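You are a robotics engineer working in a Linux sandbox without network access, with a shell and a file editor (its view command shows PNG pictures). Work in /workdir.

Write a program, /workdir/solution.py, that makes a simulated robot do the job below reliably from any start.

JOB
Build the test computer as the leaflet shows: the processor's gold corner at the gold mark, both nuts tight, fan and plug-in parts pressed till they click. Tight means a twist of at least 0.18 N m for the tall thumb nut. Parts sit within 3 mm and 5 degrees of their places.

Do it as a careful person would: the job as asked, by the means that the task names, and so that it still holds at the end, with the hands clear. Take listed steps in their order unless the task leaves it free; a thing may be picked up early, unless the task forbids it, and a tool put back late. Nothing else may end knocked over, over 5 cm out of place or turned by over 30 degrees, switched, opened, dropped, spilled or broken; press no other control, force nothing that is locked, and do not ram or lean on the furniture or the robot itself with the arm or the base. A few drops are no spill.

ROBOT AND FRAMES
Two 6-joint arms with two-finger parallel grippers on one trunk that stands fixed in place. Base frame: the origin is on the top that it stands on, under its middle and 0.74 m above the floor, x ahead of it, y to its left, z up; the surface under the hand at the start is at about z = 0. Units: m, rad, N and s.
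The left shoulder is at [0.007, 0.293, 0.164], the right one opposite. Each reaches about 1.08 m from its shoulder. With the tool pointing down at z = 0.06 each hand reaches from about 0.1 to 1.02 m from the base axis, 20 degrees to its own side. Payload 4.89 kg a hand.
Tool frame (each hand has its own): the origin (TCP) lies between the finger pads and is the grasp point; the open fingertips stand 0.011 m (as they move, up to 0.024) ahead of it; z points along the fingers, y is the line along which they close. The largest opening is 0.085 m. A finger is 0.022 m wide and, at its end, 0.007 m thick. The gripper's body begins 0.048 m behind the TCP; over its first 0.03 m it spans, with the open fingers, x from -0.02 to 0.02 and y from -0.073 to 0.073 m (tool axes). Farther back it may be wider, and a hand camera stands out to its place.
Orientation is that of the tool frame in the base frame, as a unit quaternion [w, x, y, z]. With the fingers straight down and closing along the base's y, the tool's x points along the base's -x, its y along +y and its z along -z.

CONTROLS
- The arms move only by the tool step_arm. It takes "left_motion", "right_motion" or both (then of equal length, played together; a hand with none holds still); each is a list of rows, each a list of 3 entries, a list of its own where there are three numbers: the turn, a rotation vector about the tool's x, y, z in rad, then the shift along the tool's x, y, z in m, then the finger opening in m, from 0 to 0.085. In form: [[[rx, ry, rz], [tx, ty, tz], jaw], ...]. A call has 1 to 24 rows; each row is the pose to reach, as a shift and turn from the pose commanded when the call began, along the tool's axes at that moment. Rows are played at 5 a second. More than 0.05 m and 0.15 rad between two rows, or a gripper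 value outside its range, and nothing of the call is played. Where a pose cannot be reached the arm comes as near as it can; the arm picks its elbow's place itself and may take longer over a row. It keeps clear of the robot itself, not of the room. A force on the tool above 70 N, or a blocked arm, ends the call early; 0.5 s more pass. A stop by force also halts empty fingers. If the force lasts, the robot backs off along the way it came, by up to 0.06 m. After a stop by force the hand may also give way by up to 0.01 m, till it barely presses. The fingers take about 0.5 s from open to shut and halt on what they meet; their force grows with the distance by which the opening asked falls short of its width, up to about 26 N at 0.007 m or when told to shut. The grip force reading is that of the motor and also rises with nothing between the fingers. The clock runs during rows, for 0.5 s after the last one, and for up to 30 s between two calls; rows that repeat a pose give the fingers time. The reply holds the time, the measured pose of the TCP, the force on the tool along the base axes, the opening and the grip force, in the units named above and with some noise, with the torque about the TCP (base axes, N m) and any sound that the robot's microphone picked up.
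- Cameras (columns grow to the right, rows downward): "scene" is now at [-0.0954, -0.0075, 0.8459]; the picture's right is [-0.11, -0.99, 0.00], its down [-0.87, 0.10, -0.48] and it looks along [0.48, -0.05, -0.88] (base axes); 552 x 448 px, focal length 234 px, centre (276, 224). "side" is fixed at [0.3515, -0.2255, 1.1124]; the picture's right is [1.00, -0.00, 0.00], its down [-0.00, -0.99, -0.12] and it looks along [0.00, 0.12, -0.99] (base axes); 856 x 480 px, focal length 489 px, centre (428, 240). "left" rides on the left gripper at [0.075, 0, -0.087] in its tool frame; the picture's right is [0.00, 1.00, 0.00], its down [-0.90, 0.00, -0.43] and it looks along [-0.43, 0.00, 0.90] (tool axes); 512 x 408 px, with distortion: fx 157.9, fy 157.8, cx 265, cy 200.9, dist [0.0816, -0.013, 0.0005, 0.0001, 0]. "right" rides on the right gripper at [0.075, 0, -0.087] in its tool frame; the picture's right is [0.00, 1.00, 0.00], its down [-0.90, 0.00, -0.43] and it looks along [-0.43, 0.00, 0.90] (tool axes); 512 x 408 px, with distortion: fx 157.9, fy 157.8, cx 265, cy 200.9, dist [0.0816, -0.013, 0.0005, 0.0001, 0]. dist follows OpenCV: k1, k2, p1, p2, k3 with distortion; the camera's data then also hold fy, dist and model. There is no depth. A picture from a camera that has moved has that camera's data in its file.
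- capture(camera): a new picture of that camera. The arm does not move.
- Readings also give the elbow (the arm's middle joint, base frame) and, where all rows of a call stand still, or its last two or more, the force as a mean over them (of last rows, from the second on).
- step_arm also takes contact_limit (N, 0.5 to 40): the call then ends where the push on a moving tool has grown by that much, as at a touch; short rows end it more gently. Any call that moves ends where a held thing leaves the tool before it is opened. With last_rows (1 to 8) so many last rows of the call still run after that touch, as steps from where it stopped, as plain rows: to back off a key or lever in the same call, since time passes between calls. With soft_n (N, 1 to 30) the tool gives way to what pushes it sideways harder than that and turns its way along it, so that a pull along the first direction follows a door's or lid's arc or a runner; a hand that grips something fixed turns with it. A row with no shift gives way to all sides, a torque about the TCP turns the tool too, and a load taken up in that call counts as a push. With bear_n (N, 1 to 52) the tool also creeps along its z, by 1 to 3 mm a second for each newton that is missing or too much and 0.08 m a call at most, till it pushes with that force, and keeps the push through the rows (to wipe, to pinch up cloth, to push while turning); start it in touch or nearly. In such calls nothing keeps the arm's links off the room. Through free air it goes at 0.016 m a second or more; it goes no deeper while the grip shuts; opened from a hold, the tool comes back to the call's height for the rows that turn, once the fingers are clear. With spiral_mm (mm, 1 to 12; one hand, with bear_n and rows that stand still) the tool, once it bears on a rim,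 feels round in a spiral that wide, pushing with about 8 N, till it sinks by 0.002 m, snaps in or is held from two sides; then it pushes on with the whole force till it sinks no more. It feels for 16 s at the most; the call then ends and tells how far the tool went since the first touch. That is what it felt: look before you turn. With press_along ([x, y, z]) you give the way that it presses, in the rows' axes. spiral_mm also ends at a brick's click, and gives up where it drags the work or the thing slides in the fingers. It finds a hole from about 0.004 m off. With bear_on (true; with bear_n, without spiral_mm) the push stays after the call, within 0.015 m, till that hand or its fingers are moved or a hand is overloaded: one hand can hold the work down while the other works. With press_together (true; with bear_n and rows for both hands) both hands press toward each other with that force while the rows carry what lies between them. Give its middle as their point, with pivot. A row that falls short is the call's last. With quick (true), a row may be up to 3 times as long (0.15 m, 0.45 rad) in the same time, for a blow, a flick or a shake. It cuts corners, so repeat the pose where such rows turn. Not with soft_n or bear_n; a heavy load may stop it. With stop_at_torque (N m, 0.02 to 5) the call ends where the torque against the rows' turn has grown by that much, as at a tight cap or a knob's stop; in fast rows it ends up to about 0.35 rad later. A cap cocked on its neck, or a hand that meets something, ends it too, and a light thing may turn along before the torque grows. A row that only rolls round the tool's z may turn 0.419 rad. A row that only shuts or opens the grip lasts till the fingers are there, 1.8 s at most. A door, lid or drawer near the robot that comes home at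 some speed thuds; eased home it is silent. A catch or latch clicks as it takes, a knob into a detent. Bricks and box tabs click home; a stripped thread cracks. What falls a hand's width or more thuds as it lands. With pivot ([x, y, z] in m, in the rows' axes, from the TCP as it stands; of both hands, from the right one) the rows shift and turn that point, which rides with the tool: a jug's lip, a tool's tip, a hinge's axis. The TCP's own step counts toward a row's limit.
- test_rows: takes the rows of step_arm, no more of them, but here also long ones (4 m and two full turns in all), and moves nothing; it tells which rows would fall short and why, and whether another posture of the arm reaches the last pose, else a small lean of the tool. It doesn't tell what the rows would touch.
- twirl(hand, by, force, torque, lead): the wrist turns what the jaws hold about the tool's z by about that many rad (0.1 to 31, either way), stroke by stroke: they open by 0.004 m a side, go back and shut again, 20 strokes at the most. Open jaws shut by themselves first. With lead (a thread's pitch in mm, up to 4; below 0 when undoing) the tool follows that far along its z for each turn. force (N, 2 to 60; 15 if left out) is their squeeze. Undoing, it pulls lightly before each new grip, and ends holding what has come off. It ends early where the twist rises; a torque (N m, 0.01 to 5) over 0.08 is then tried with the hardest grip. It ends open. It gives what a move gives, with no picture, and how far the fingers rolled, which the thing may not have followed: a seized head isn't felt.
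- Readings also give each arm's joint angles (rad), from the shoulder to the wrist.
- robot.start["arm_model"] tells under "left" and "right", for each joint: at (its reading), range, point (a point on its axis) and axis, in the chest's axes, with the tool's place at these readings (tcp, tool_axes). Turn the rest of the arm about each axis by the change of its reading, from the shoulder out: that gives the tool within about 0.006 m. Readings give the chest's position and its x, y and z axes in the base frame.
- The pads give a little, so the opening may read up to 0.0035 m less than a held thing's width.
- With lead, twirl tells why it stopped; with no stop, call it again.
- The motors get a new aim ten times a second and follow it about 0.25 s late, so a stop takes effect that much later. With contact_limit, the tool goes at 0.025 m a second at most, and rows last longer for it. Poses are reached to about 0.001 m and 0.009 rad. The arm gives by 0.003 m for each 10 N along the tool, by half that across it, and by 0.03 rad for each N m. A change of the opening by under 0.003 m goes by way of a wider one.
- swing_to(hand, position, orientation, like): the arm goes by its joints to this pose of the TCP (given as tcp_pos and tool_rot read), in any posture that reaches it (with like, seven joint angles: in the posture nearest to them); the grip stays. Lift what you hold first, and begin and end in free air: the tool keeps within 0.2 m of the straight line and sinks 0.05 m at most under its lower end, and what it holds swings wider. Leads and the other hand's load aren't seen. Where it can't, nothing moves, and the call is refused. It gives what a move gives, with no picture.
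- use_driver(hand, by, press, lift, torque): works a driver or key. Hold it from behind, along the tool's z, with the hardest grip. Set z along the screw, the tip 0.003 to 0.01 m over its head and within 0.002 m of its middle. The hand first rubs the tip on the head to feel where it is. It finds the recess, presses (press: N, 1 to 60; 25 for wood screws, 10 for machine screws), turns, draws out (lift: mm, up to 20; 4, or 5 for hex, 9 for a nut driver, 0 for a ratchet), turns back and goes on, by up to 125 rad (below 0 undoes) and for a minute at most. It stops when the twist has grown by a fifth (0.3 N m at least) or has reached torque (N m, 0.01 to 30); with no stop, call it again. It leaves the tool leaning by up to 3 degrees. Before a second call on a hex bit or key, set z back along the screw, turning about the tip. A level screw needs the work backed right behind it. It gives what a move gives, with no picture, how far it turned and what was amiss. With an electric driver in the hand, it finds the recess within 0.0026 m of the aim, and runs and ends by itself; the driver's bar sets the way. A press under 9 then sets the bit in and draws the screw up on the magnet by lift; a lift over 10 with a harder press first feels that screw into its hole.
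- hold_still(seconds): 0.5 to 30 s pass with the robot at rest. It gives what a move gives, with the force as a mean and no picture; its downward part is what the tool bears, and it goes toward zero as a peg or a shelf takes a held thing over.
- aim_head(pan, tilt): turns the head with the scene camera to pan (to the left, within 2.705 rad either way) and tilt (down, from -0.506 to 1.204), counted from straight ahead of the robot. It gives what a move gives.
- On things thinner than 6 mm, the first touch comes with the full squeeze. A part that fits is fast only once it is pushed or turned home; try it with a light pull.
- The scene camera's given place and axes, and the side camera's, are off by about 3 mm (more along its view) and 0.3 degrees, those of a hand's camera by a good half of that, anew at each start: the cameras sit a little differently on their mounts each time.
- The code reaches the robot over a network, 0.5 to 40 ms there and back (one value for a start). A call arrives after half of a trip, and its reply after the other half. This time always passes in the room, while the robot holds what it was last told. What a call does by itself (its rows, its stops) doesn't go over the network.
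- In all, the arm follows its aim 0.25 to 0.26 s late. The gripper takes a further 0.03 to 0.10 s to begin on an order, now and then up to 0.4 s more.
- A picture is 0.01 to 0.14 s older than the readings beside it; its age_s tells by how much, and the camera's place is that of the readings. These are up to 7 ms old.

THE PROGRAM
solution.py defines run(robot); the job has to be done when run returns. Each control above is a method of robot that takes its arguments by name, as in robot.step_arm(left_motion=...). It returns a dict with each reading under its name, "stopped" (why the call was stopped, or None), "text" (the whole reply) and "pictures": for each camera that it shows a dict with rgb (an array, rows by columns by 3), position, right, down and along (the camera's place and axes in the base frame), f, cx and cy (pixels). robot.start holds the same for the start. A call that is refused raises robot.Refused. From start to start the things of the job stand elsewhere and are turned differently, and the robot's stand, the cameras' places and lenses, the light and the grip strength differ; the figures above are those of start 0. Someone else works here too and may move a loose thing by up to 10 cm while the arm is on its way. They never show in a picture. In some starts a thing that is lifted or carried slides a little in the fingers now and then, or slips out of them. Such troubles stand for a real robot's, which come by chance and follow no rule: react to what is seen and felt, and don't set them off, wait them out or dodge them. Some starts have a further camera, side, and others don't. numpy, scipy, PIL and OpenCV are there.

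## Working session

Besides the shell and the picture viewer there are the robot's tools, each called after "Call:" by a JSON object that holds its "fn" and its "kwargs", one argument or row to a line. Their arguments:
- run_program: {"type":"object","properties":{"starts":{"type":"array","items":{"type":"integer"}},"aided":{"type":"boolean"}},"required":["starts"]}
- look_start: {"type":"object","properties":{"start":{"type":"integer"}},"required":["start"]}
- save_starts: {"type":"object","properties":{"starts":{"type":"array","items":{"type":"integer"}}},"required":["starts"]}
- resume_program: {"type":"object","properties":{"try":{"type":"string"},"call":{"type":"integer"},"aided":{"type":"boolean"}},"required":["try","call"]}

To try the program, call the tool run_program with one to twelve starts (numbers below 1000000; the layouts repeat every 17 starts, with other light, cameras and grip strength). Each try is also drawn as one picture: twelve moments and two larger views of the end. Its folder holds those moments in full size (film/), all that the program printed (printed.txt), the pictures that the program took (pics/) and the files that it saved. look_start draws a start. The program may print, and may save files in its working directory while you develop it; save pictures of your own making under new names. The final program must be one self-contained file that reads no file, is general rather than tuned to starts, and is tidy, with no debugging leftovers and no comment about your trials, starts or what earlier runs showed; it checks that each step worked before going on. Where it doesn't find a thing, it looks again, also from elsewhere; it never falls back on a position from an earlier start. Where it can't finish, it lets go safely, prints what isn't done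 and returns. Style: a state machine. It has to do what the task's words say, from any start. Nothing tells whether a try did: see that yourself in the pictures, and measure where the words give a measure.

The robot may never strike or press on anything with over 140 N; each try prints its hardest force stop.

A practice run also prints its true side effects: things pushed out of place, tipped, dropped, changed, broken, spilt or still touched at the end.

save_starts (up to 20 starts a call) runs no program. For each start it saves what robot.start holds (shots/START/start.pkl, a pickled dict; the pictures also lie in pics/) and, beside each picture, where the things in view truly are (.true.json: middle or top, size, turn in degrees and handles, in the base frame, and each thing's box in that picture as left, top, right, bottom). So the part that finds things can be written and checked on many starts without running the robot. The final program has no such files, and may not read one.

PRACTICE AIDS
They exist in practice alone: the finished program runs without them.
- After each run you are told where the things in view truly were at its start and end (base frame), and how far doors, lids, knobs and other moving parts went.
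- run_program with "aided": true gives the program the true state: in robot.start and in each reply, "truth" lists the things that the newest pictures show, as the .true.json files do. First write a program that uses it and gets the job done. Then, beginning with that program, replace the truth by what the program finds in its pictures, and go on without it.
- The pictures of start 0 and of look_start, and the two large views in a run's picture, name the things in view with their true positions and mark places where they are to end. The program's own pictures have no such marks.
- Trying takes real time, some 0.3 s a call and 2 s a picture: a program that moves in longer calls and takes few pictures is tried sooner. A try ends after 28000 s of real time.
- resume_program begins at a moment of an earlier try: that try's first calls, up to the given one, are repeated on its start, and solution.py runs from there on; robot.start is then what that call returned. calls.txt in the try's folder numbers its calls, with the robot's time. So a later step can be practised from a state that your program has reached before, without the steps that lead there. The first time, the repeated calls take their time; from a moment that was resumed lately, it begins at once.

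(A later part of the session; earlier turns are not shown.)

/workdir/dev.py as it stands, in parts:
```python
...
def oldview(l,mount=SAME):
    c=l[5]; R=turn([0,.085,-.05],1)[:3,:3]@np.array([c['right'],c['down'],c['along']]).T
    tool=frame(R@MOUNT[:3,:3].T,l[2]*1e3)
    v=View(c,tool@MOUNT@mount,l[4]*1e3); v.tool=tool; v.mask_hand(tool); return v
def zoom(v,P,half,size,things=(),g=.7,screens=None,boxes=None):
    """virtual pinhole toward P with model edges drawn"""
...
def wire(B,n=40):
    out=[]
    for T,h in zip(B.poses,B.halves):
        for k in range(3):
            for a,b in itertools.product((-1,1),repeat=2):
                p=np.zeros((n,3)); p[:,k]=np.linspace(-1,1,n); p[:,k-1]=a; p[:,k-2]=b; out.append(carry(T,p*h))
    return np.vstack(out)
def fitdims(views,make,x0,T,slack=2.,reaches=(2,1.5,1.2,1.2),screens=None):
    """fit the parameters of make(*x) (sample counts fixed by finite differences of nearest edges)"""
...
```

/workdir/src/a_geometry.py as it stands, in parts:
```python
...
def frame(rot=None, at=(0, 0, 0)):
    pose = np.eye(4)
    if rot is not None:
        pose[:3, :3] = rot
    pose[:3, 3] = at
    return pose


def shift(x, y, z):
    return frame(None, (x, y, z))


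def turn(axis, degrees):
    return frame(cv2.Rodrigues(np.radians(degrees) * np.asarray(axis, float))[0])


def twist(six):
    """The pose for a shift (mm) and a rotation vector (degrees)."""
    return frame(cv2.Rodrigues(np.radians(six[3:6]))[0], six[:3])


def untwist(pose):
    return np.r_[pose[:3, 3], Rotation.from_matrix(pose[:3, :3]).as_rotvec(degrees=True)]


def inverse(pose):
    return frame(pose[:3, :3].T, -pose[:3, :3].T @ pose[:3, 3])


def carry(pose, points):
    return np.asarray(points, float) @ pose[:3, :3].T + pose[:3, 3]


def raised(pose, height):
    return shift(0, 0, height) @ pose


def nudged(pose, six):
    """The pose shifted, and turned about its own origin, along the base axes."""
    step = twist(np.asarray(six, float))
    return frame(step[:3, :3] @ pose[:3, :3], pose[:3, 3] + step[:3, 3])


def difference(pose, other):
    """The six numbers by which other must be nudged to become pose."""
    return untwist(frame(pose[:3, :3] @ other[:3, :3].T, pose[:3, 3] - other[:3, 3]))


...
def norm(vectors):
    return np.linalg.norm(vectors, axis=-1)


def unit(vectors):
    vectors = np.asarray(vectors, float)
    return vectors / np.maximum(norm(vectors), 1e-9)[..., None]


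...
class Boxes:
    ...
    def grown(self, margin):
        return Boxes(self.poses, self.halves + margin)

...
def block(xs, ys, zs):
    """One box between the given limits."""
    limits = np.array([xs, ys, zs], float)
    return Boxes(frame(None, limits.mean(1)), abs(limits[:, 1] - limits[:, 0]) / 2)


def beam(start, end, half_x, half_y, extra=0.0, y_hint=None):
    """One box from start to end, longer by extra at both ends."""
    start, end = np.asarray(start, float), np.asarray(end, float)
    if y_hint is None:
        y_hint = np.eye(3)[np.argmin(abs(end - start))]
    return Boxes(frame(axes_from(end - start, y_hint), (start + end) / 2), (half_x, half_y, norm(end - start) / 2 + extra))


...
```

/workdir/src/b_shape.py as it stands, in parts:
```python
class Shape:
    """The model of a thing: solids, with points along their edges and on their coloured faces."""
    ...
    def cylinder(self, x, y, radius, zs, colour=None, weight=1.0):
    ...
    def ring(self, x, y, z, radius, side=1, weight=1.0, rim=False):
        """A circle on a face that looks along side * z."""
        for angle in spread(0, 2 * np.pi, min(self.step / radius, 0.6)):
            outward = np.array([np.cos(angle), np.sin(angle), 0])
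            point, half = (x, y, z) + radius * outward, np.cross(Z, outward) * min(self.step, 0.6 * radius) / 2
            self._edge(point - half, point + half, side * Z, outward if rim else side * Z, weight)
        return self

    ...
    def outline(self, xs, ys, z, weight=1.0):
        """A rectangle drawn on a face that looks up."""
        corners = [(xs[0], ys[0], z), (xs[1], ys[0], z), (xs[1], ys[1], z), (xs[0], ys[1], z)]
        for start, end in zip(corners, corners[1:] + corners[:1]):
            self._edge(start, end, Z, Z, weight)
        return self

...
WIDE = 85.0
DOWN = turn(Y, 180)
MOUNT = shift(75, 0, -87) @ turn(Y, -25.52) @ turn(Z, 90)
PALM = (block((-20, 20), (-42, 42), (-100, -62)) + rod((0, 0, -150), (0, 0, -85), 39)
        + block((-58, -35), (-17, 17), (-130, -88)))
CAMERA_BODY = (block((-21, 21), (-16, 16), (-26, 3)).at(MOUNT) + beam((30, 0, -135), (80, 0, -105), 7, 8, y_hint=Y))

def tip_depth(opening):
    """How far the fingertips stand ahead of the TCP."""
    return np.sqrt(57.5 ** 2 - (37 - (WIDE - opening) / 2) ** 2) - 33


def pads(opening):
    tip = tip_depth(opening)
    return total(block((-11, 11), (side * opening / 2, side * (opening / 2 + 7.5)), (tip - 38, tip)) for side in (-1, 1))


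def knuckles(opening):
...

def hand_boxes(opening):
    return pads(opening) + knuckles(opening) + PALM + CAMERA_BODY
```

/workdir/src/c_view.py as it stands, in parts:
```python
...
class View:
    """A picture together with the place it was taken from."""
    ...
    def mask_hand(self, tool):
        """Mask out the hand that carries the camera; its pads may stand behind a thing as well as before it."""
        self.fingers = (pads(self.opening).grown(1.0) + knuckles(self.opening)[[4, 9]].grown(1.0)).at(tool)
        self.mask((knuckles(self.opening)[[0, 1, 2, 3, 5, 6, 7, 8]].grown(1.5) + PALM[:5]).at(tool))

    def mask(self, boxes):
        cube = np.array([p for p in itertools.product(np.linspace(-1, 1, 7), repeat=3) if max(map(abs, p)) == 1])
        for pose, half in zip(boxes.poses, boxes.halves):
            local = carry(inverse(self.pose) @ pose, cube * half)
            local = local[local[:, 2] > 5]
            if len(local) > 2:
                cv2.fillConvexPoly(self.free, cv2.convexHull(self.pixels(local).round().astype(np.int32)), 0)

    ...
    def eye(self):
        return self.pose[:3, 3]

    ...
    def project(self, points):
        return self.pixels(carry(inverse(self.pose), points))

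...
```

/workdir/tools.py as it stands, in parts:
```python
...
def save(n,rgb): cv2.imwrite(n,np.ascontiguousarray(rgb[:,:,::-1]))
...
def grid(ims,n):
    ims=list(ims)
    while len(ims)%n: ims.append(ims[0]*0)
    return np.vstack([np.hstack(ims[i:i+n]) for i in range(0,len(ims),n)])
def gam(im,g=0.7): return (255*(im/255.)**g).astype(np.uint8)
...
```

View /workdir/v/a.png

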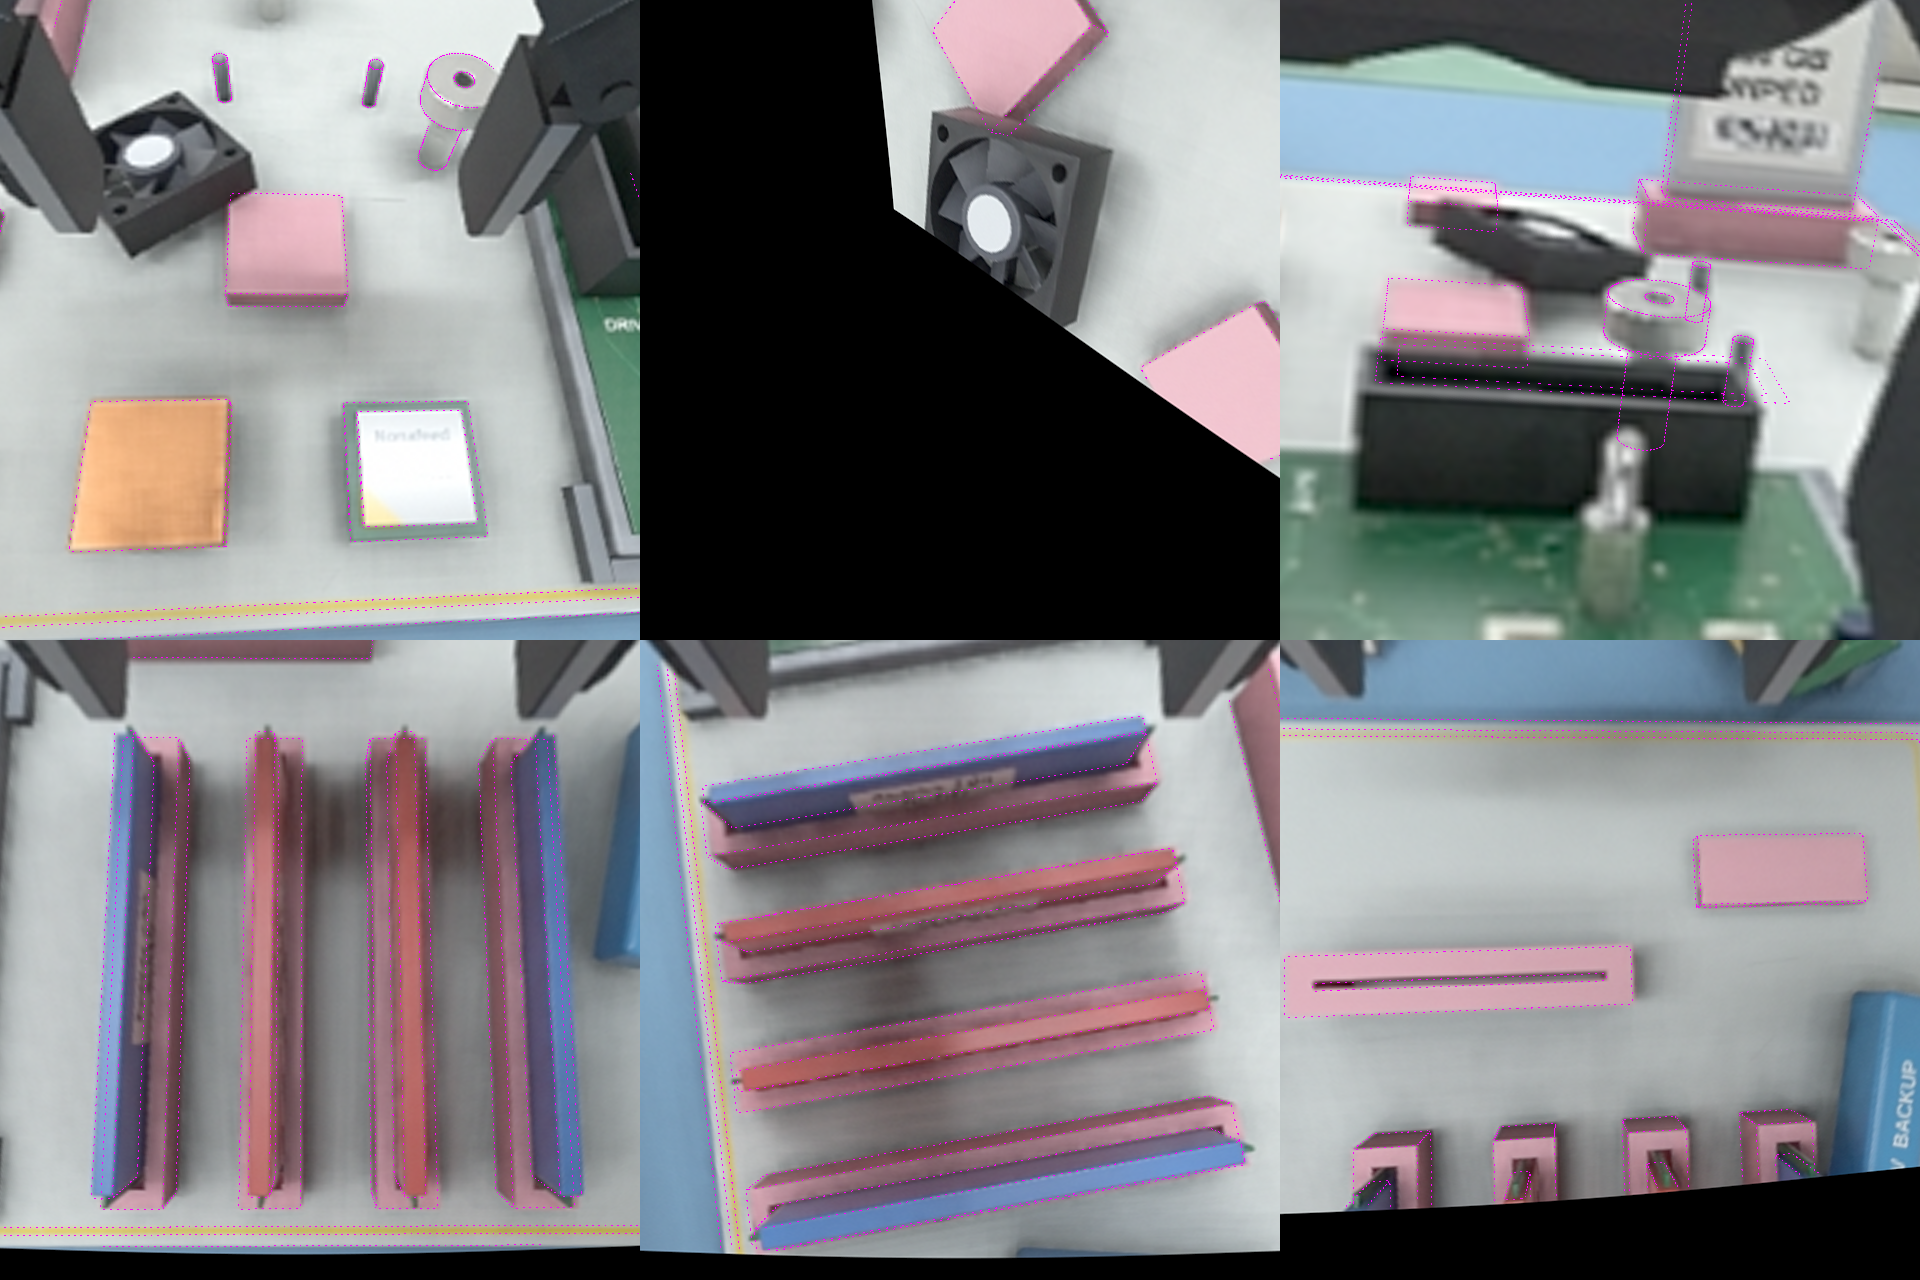

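```bash
cd /workdir; cat >> dev.py <<'EOF'
def posed(sh,T):
    s=Shape(); s.boxes=sh.boxes.at(T); e=sh.edges.copy(); e[:,:3]=carry(T,e[:,:3])
    for k in (3,6,9): e[:,k:k+3]=e[:,k:k+3]@T[:3,:3].T
    s.edges=e; return s
def fitboth(views,make,x0,T0,slack=1.5,reaches=(3,2.5,2,1.5,1.2,1.2),ps=(3,3,3,5,5,5),screens=None):
    n=len(x0); x,e=fitdims(views,lambda *x: posed(make(*x[:n]),nudged(T0,x[n:])),list(x0)+[0]*6,SAME,np.r_[np.broadcast_to(slack,n),ps],reaches,screens)
    return x[:n],nudged(T0,x[n:]),e
EOF
cat > m3.py <<'EOF'
from dev import *
L=pickle.load(open('runs/003_start0/log.pkl','rb'))
M=twist(np.array([1.66,1.56,.1,-.06,.035,.05])); MR=pickle.load(open('MR.pkl','rb'))
def VV(*tags,M=M): return [oldview(l,M) for l in L if l[0] in tags]
V=VV('bed','bedobl','bedtop','cpu','nut')
BED=shift(330,-85,0)
def two(x,y,a,b,z,a2,b2): return Shape().outline((x-a/2,x+a/2),(y-b/2,y+b/2),z).outline((x-a2/2,x+a2/2),(y-b2/2,y+b2/2),z)
R=[]
for z in (44,47,50,53,56):
  for y in (106,109,112,115):
    x,e=fitdims(V,two,(30,y,78,20,z,72,14),BED,3,(3,2,1.5,1.2)); R.append((e,x))
for e,x in sorted(R,key=lambda r:r[0])[:3]: print(e,x)
ims=[zoom(V[18],(360,30,40),60,480,[(two(*min(R,key=lambda r:r[0])[1]),BED)])]
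def fan(a,h,r,hub,c,hr):
    s=Shape().box((-a/2,a/2),(-a/2,a/2),(0,h)).ring(0,0,h,r).ring(0,0,h,hub)
    for i,j in itertools.product((-1,1),repeat=2): s.ring(i*c,j*c,h,hr)
    return s
def cooler(a,b,z1,z2,ew,el,ez,hy,hr,px,py,pz):
    s=Shape().box((-a/2,a/2),(-b/2,b/2),(0,z2)).box((-ew/2,ew/2),(-el/2,el/2),(ez-z1,ez)).ring(0,hy,ez,hr).ring(0,-hy,ez,hr)
    return s.cylinder(px,py,1.5,(z2,pz)).cylinder(-px,-py,1.5,(z2,pz))
def card(l,h,tl,th,t0,c0,c1,c2,c3):
    s=Shape().box((-.8,.8),(-l/2,l/2),(0,h)).box((-.8,.8),(t0-tl/2,t0+tl/2),(-th,0)).box((.8,2.5),(c0,c1),(c2,c3)); return s
def buz(r,h,py,pr,pl): return Shape(1).cylinder(0,0,r,(0,h)).cylinder(0,py,pr,(-pl,0)).cylinder(0,-py,pr,(-pl,0))
def bat(a,l,h): return Shape().box((-a/2,a/2),(-l/2,l/2),(0,h))
def best(views,f,x0,Ts,**k):
    R=[fitboth(views,f,x0,T,**k) for T in Ts]; x,T,e=min(R,key=lambda r:r[2]); print(f.__name__,x,untwist(T),e,'axes',T[:3,:3].T.round(2).tolist()); return f(*x),T
v=VV('fan','cpu','hold'); s,T=best(v,fan,(50,15,23.5,8,20,2.2),[shift(367,185,21)@turn(unit([np.cos(a),np.sin(a),0]),13)@turn(Z,-54)@shift(0,0,-7.5) for a in np.arange(0,6.2,.8)]); ims+=[zoom(v[k],T[:3,3],45,480,[(s,T)]) for k in (0,6)]
v=VV('cooler','buzzer','bed'); s,T=best(v,cooler,(50,50,2.5,30,18,114,5,47,3.5,20,20,37),[shift(176,-74,0)@turn(Z,-18)],ps=(3,3,.01,.01,.01,5),slack=3); ims+=[zoom(v[k],T[:3,3]+[0,0,15],60,480,[(s,T)]) for k in (16,17,19)]
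v=VV('buzzer'); s,T=best(v,buz,(8.5,15,4,1.3,8),[shift(182,61,8.5)@turn(Z,117+a)@turn(X,90)@turn(Z,90)@shift(0,0,-3.5) for a in (0,180)]); ims+=[zoom(v[k],T[:3,3],20,480,[(s,T)]) for k in (0,1)]
v=VV('card',M=MR); s,T=best(v,card,(80,45,40,8,0,-17,6,26,44),[shift(573,-411,6)@turn(Z,25+a)@turn(X,90)@turn(Z,90+b)@shift(0,0,-18.5) for a in (0,180) for b in (-9,0,9)],ps=(5,5,5,9,9,9),slack=3); ims+=[zoom(v[k],T[:3,3],60,480,[(s,T)]) for k in (0,1)]
v=VV('bat',M=MR)[1:]+VV('cardhold',M=MR); s,T=best(v,bat,(18,85,21),[shift(384,-428,8)@turn(Z,-12+90)],ps=(3,3,.01,.01,.01,5)); ims+=[zoom(v[k],T[:3,3],60,480,[(s,T)]) for k in (1,2)]
save('v/a.png',grid(ims,4))
EOF
time python3 m3.py
```

```text
0.28 [ 29.27 115.72  77.13  19.44  46.    72.31  14.13]
0.3 [ 29.42 115.72  77.39  19.43  46.02  71.91  14.14]
0.48 [ 29.54 112.81  77.62  18.9   45.99  71.95  13.56]
fan [49.81 14.66 23.08  8.02 19.98  2.19] [365.92 184.18  14.01 -11.88   6.01 -53.81] 0.17 axes [[0.59, -0.81, 0.0], [0.79, 0.57, -0.22], [0.18, 0.13, 0.98]]
cooler [ 49.91  49.88   0.11  29.58  21.61 113.52   4.56  47.     3.83  19.83  20.05  36.59] [176.01 -73.9    0.     0.     0.   -17.79] 0.2 axes [[0.95, -0.31, -0.0], [0.31, 0.95, 0.0], [0.0, -0.0, 1.0]]
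buz [ 8.27 14.8   4.02  0.9   6.64] [ 179.1    59.32    8.65 -113.03  -27.53 -111.68] 0.15 axes [[0.01, 0.01, 1.0], [0.46, -0.89, 0.01], [0.89, 0.46, -0.01]]
card [ 81.28  45.45  40.88   8.31   0.04 -18.27   6.49  23.94  43.19] [ 565.52 -393.77    6.75   88.77  -47.49   82.15] 0.33 axes [[0.12, 0.07, 0.99], [-0.89, -0.42, 0.14], [0.43, -0.9, 0.01]]
bat [15.99 83.6  19.96] [ 384.41 -428.2     8.     -0.     -0.     78.02] 0.43 axes [[0.21, 0.98, 0.0], [-0.98, 0.21, -0.0], [-0.0, 0.0, 1.0]]
real	0m21.809s
user	0m22.358s
sys	0m0.255s
```

View /workdir/v/a.png

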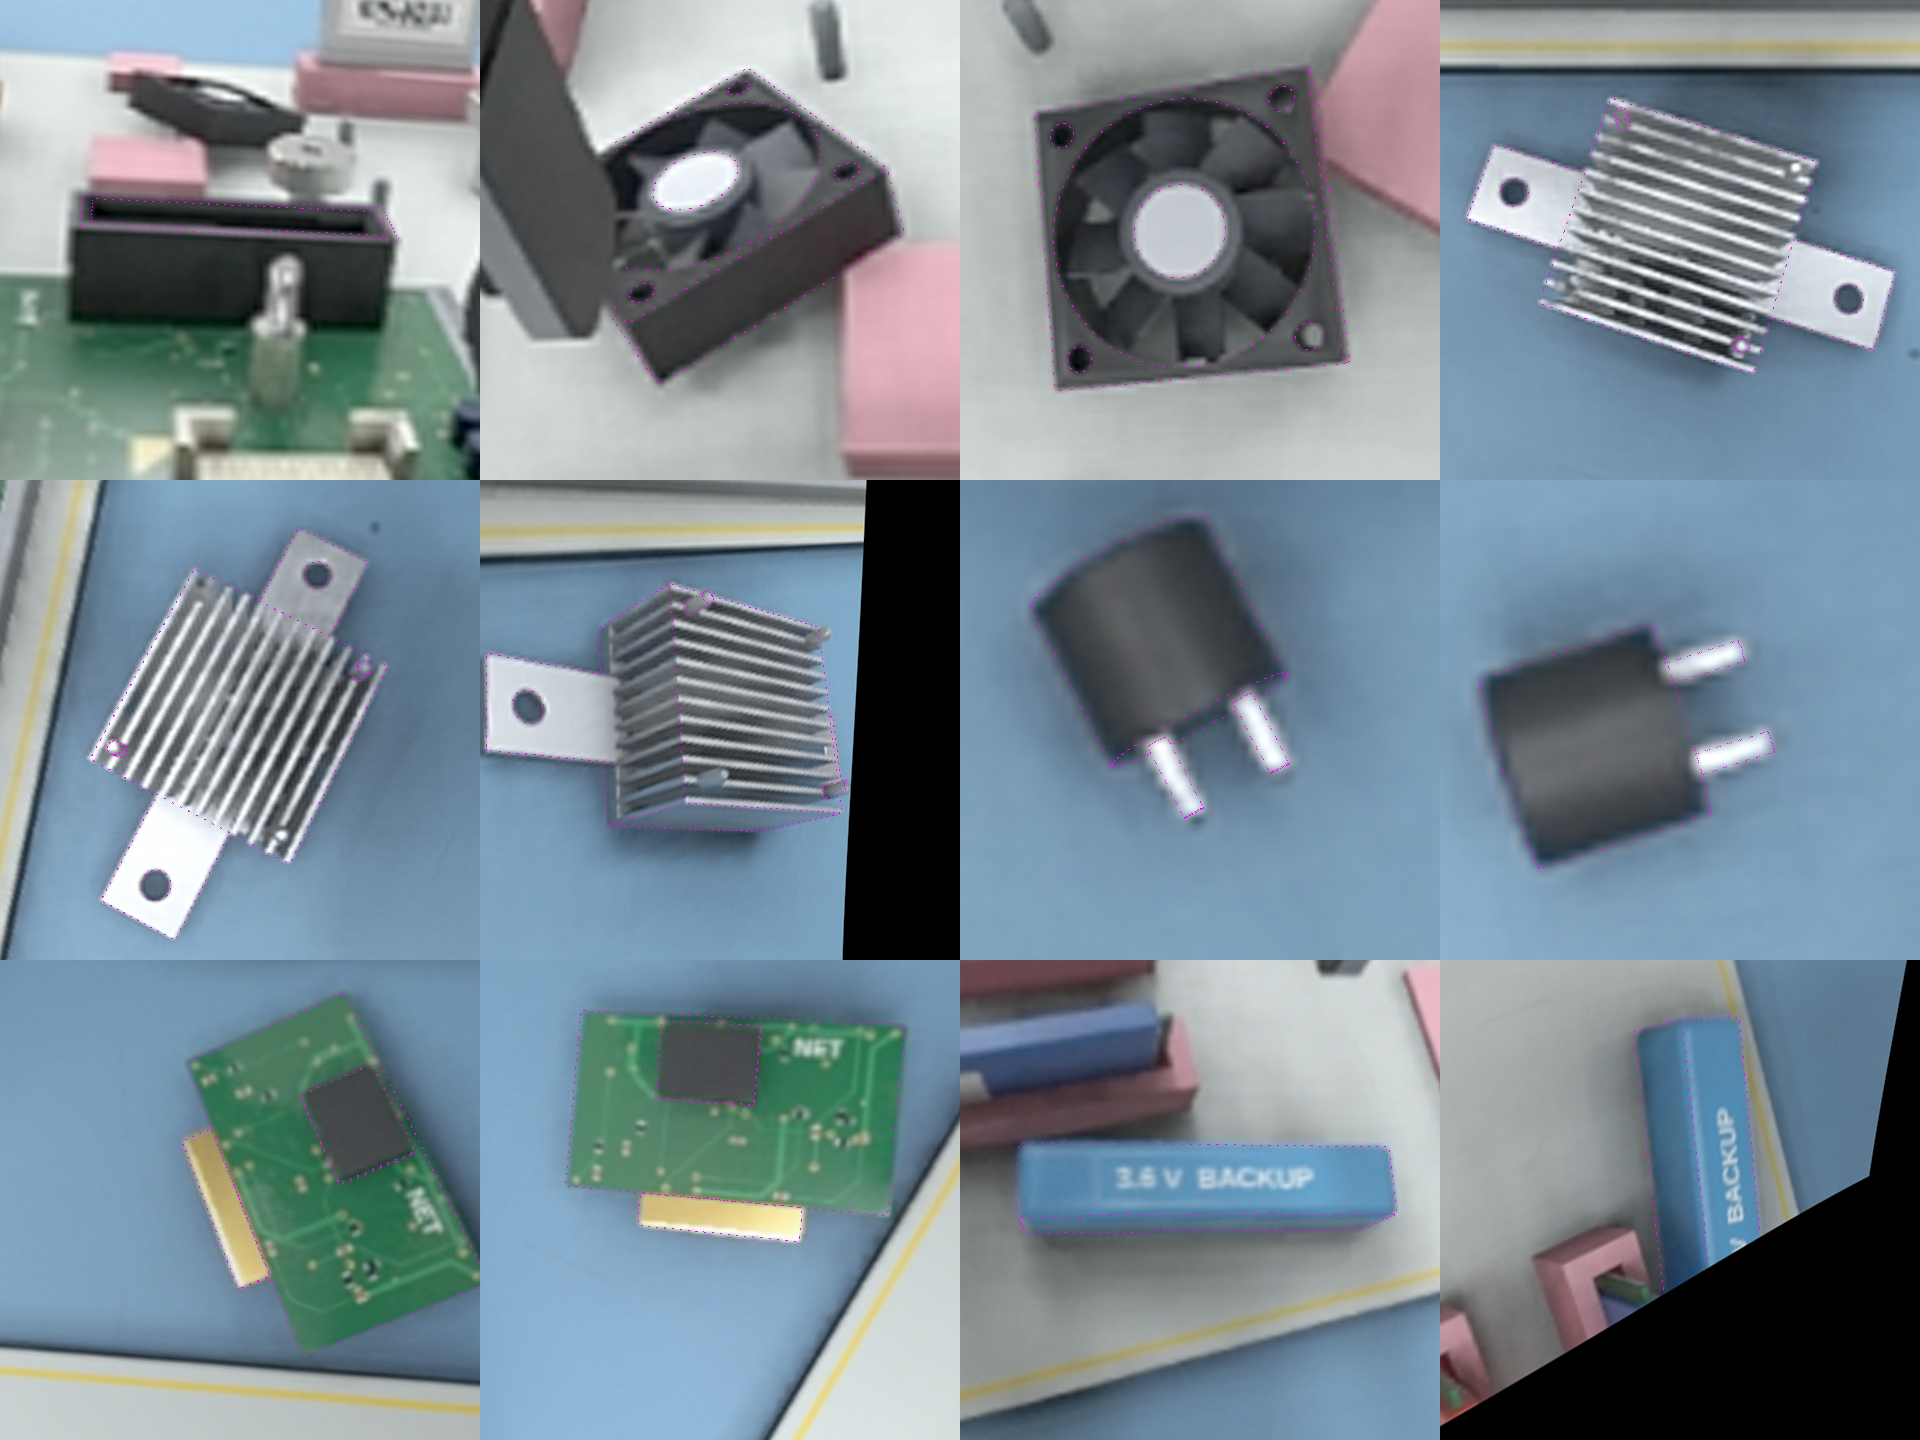

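```bash
cd /workdir; cat > m4.py <<'EOF'
from dev import *
L=pickle.load(open('runs/003_start0/log.pkl','rb'))
M=twist(np.array([1.66,1.56,.1,-.06,.035,.05])); MR=pickle.load(open('MR.pkl','rb'))
G=[oldview(l,MR) for l in L if l[0]=='grip']; P=[l for l in L if l[0]=='L']; J=[oldview(l,M) for l in L if l[0]=='jaw']
ims=[]
for k in (0,1,4):
    T=frame(P[k][2],P[k][1]*1e3); ims.append(zoom(G[k],carry(T,[0,0,-50]),100,640,g=.5,boxes=hand_boxes(P[k][3]*1e3).at(T)))
for k in (0,1,2):
    v=J[k]; im=gam(v.rgb,.5).copy(); U,V=np.meshgrid(np.arange(512),np.arange(408)); 
    im=cv2.resize(im,None,fx=2.5,fy=2.5,interpolation=cv2.INTER_CUBIC); m=cv2.resize(v.free,None,fx=2.5,fy=2.5,interpolation=0)
    im[cv2.morphologyEx(m,cv2.MORPH_GRADIENT,np.ones((2,2)))>0]=(255,0,255)
    for a,b in ((v.project(wire((pads(v.opening)+knuckles(v.opening)[[4,9]]).at(v.tool),60))+.5)*2.5).astype(int):
        if 0<=a<1280 and 0<=b<1020: im[b,a]=(255,255,0)
    ims.append(im[380:1020,340:980])
save('v/a.png',grid(ims,3))
EOF
time python3 m4.py
```

```text
real	0m1.033s
user	0m1.019s
sys	0m0.143s
```

View /workdir/v/a.png

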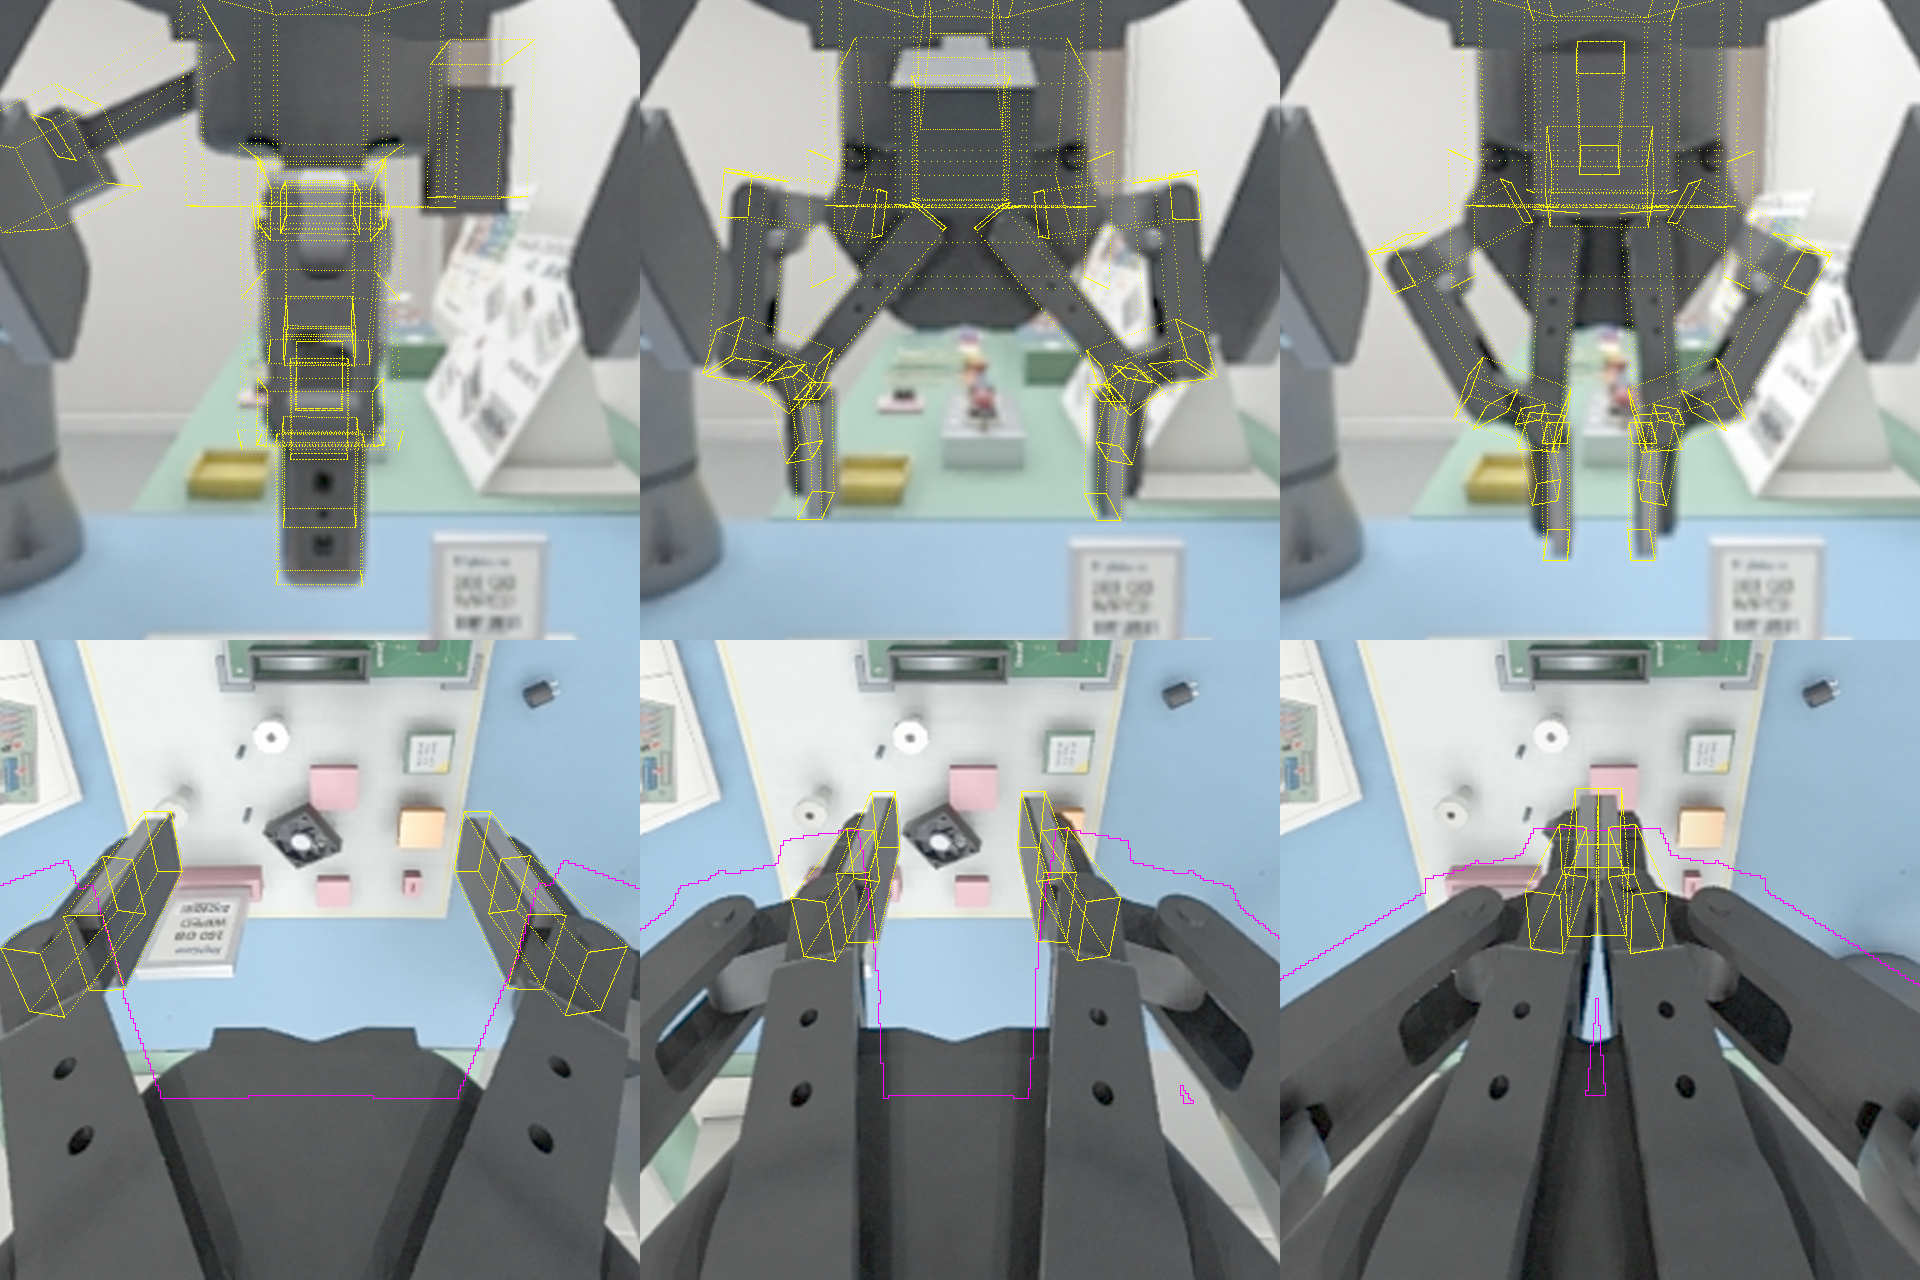

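```bash
cd /workdir; python3 - <<'EOF'
s=open('src/b_shape.py').read()
a=s.index('PALM = '); b=s.index('CAMERA_BODY')
s=s[:a]+'''PALM = (block((-12, 12), (-22, 22), (-70, -48)) + block((-19, 19), (-40, 40), (-100, -66))
        + rod((0, 0, -150), (0, 0, -97), 39) + block((-59, -33), (-18, 18), (-119, -83)))
'''+s[b:]
a=s.index('def pads('); b=s.index('def hand_boxes')
s=s[:a]+'''def fingers(opening):
    """The pads and their backs."""
    tip, half = tip_depth(opening), opening / 2
    one = block((-11, 11), (half, half + 7.5), (tip - 38, tip)) + block((-8, 8), (half + 7, half + 13), (tip - 40, tip - 7))
    return one + one.at(turn(Z, 180))


def knuckles(opening):
    tip, half = tip_depth(opening), opening / 2
    swing = np.arcsin(37 / 57.5) - np.arcsin((37 - (WIDE - opening) / 2) / 57.5)
    elbow = np.array([0, 30.6 + 31.8 * np.cos(swing - 0.13), -83.5 + 31.8 * np.sin(swing - 0.13)])
    inner, outer = np.array([0, half + 7.7, tip - 44.5]), np.array([0, half + 25.7, tip - 51])
    one = (beam((0, 13.2, -77.5), inner, 6, 17.5, -3, X) + beam(elbow, outer, 6, 13.5, 5, X)
           + beam(inner, outer, 7.5, 10, 6, X) + beam((0, 30.6, -83.5), elbow, 7, 13.5, 6, X))
    return one + one.at(turn(Z, 180))


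'''+s[b:].replace('pads(','fingers(')
open('src/b_shape.py','w').write(s)
s=open('src/c_view.py').read()
a=s.index('        self.fingers = (pads('); b=s.index('    def mask(self')
s=s[:a]+'''        self.fingers = fingers(self.opening).grown(1.0).at(tool)
        self.mask((knuckles(self.opening) + PALM[:6]).grown(1.0).at(tool))

'''+s[b:]
open('src/c_view.py','w').write(s)
EOF
cat > src/g_hand.py <<'EOF'


# ----------------------------------------------------------------------------
# The robot
# ----------------------------------------------------------------------------

class Arm:
    """The kinematics of one arm."""

    def __init__(self, model, chest):
        moving = [k for k, axis in enumerate(model["axis"]) if any(axis)]
        self.moving = moving
        self.rest = np.array(model["at"])[moving]
        self.limits = np.array(model["range"])[moving]
        self.points = carry(chest, 1000 * np.array(model["point"])[moving])
        self.axes = unit(np.array(model["axis"])[moving] @ chest[:3, :3].T)
        tool_axes = Rotation.from_matrix(np.array(model["tool_axes"]).T).as_matrix()
        self.tool = chest @ frame(tool_axes, 1000 * np.array(model["tcp"]))

    def forward(self, joints):
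        """The tool's pose, and each joint's point and axis."""
        pose, points, axes = SAME, [], []
        for angle, point, axis in zip(joints - self.rest, self.points, self.axes):
            points.append(pose[:3, :3] @ point + pose[:3, 3])
            axes.append(pose[:3, :3] @ axis)
            rot = cv2.Rodrigues(angle * axis)[0]
            pose = pose @ frame(rot, point - rot @ point)
        return pose @ self.tool, np.array(points), np.array(axes)

    def solve(self, goal, joints):
        """The joints for a pose, in the posture of the given ones; None if it is out of easy reach."""
        for _ in range(25):
            tool, points, axes = self.forward(joints)
            error = np.r_[(goal[:3, 3] - tool[:3, 3]) / 300, cv2.Rodrigues(goal[:3, :3] @ tool[:3, :3].T)[0].ravel()]
            if norm(error) < 2e-3:
                inside = (joints > self.limits[:, 0] + 0.06).all() and (joints < self.limits[:, 1] - 0.06).all()
                return joints if inside and joints[2] > 0.35 and np.sin(joints[4]) > 0.3 else None
            slopes = np.c_[np.cross(axes, tool[:3, 3] - points) / 300, axes].T
            step = np.linalg.solve(slopes.T @ slopes + 1e-4 * np.eye(len(joints)), slopes.T @ error)
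            joints = joints + step * min(1, 0.5 / abs(step).max())
        return None


class Hand:
    """One arm with its gripper and camera."""

    def __init__(self, rig, side, start):
        self.rig, self.side = rig, side
        self.sign = 1 if side == "left" else -1
        chest = frame(np.array(start["chest axes"]).T, 1000 * np.array(start["chest position"]))
        self.arm = Arm(start["arm_model"][side], chest)
        self.read(start)
        self.aim, self.jaw = self.tool, min(self.opening, WIDE)
        self.mount = MOUNT
        self.camera_biases = []

    def read(self, reply):
        w, x, y, z = reply[self.side + "_tool_rot"]
        self.tool = frame(Rotation.from_quat([x, y, z, w]).as_matrix(), 1000 * np.array(reply[self.side + "_tcp_pos"]))
        self.opening = 1000 * reply[self.side + "_opening"]
        self.force = np.array(reply[self.side + "_force"])
        self.torque = np.array(reply[self.side + "_torque"])
        self.joints = np.array(reply[self.side + "_joint angles"])[self.arm.moving]

    def rows(self, poses):
        steps = [untwist(inverse(self.aim) @ pose) for pose in poses]
        return [[np.radians(step[3:]).tolist(), (step[:3] / 1000).tolist(), self.jaw / 1000] for step in steps]

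    def play(self, poses, **options):
        """Pass through the poses, one a row. Returns why the arm stopped, or None."""
        for first in range(0, len(poses), 24):
            some = poses[first:first + 24]
            reply = self.rig.call("step_arm", **{self.side + "_motion": self.rows(some)}, **options)
            self.aim = some[-1]
            if reply["stopped"]:
                self.aim = self.tool
                return reply["stopped"]
        return None

    def move(self, goal, step=45.0, wait=0, **options):
        """Go straight to a pose."""
        return self.play(straight(self.aim, goal, step) + [goal] * wait, **options)

    def settle(self, goal):
        """Go to a nearby pose exactly: the joints stick a little, so creep up and make good what is missing."""
        self.move(goal, step=2.0, wait=1)
        for _ in range(3):
            error = difference(goal, self.tool)
            if norm(error[:3]) < 0.3 and norm(error[3:]) < 0.3:
                break
            self.move(nudged(self.aim, 0.7 * error), wait=1)

    def set_jaw(self, opening):
        self.jaw = float(np.clip(opening, 0, WIDE))
        self.play([self.aim] * 2)

    def look(self):
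        picture = self.rig.robot.capture(camera=self.side)["pictures"][self.side]
        # The picture's own pose is the steadier reading, but has a constant offset from the tool's.
        stated = picture_pose(picture) @ inverse(MOUNT)
        self.camera_biases.append(difference(self.tool, stated))
        tool = nudged(stated, np.median(self.camera_biases, 0))
        view = View(picture, tool @ self.mount, self.opening)
        view.tool = tool
        view.mask_hand(tool)
        return view


def picture_pose(picture):
    axes = np.column_stack([picture["right"], picture["down"], picture["along"]])
    return frame(Rotation.from_matrix(axes).as_matrix(), 1000 * np.asarray(picture["position"]))


def straight(start, goal, step=45.0, spin=0.0):
    """Rows from start to goal; spin is the part of the turn that is made about the vertical."""
    six = difference(nudged(goal, (0, 0, 0, 0, 0, -spin)), start)
    count = int(max(1, np.ceil(norm(six[:3]) / step - 1e-6), np.ceil((norm(six[3:]) + abs(spin)) / 8.3)))
    return [nudged(nudged(start, six * k / count), (0, 0, 0, 0, 0, spin * k / count)) for k in range(1, count + 1)]


class Rig:
    """The robot with its two hands."""

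    def __init__(self, robot):
        self.robot = robot
        self.left, self.right = self.hands = [Hand(self, side, robot.start) for side in ("left", "right")]
        self.heard = []

    def call(self, control, **arguments):
        reply = getattr(self.robot, control)(**arguments)
        for hand in self.hands:
            hand.read(reply)
        return reply
EOF
cat > xp_common.py <<'EOF'

import pickle,time
np.set_printoptions(precision=2,suppress=True,linewidth=200)
LOG=[]
STD=('time_s','_tcp_pos','_tool_rot','_force','_torque','_opening','_joint','_elbow','joints allow','chest ','head pan')
_call=Rig.call
def call(self,control,**a):
    r=_call(self,control,**a); self.last=r
    h=self.left if ('left_motion' in a or a.get('hand')=='left') else self.right
    extra=[l for l in r['text'].split('\n') if not any(k in l.split(':')[0] for k in STD)]
    self.n=getattr(self,'n',0)+1
    if extra or self.loud: print('  #%d'%self.n,control,'t',r['time_s'],h.tool[:3,3],'F',h.force,'T',h.torque,'open %.1f'%h.opening,extra or '')
    return r
Rig.call=call; Rig.loud=False
def snap(h,tag):
    v=h.look(); h.rig.n=getattr(h.rig,'n',0)+1; LOG.append((tag,h.side,v.rgb.astype(np.uint8),v.tool,v.opening,v.focal,v.centre,v.dist,h.mount,h.rig.left.tool,h.rig.right.tool)); return v
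def dump(): pickle.dump(LOG,open('log.pkl','wb'))
def top(x,y,tipz,yaw,w): return shift(x,y,tipz+tip_depth(w))@turn(Z,yaw)@DOWN
def over(h,goal,z=170):
    a=h.aim.copy(); a[2,3]=max(z,a[2,3]); b=goal.copy(); b[2,3]=max(z,b[2,3])
    h.play((straight(h.aim,a,25) if a[2,3]>h.aim[2,3]+1 else [])+straight(a,b)+straight(b,goal))
def pick(h,G,w,clear=8):
    h.jaw=w+clear; over(h,raised(G,25)); h.move(raised(G,4),10); h.settle(G); h.set_jaw(0); print('gripped',h.opening,h.force,difference(h.tool,G))
    h.move(raised(G,20),5)
def probe(h,G,fr,to,lim,step=1.):
    """rows one by one from fr to to (mm above G)"""
    out=[]
    for z in np.arange(fr,to-1e-6,-step):
        h.move(raised(G,z),wait=1); out.append((round(z,1),round(h.tool[2,3]-G[2,3],1),round(h.force[2],1),np.round(h.force[:2]).tolist()))
        if h.force[2]>lim: break
    print('probe (cmd,z,Fz)',' '.join('%s/%s/%s%s'%(a,b,c,d if max(map(abs,d))>1 else '') for a,b,c,d in out))
def truth(h,name): return [t for t in h.rig.robot.capture(camera='side')['truth'] if name in t['name']] if 0 else ''
EOF
cat > xp1.py <<'EOF'
def run(robot):
    rig=Rig(robot); L,R=rig.hands; B=np.array([330,-85])
    L.mount=MOUNT@twist(np.array([1.66,1.56,.1,-.06,.035,.05])); R.mount=MOUNT@twist(np.array([.81,2.09,-.37,0,-.15,-.16]))
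    over(R,top(380,-430,250,0,85),270)
    over(L,top(450,30,250,0,85),270)
    def put(h,G,hover,fr,to,lim,tag,w,step=1.):
        over(h,raised(G,60)); snap(h,tag); h.move(raised(G,hover+4)); h.settle(raised(G,hover)); print(tag,'hover',difference(h.tool,raised(G,hover)),h.force)
        s=h.move(raised(G,fr),1.5,contact_limit=5); print('  guarded',s,h.tool[2,3]-G[2,3],h.force)
        probe(h,G,min(fr,h.tool[2,3]-G[2,3]),to,lim,step)
    def leave(h,w,tag):
        h.move(raised(h.tool,0.),wait=1); h.set_jaw(w+6); h.move(raised(h.aim,45),10); snap(h,tag+'_done'); dump()
    pick(L,top(265,105,16.5,0,37.5),37.5); put(L,top(365,-50+-7,16.5+8,0,37.5),14,2,-4,8,'cpu',37.5); leave(L,37.5,'cpu')
    pick(L,top(265,175,19,0,37.5),37.5); put(L,top(365,-57,19+12.5,0,37.5),10,2,-4,8,'cu',37.5); leave(L,37.5,'cu')
    pick(L,top(176,-73.9,12,-17.8+90,50),50); put(L,top(365,-57,12+39,90,50),22,2,-4,10,'cooler',50); leave(L,50,'cooler')
    for (x,y),sy in (((386,81.1),75),((467,146),-19)):
        pick(L,top(x,y,36.5,0,25),25); G=top(365,-85+sy,36.5-8+44,90,25); put(L,G,15,12,-3,6,'nut',25)
        rig.loud=True
        for k in range(4):
            r=rig.call('twirl',hand='left',by=12,force=15,torque=0.25,lead=1.0); L.aim=L.tool; L.jaw=min(85,L.opening); print(L.tool[2,3]-G[2,3],untwist(L.tool@inverse(G))[3:],L.joints,r['stopped'])
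            if 'twist' in r['text'] or r['stopped']: break
        rig.loud=False; leave(L,28,'nut')
    dump()
EOF
cat src/[a-g]_*.py xp_common.py xp1.py > solution.py; python3 -c "import solution"
```

```text
(no output)
```

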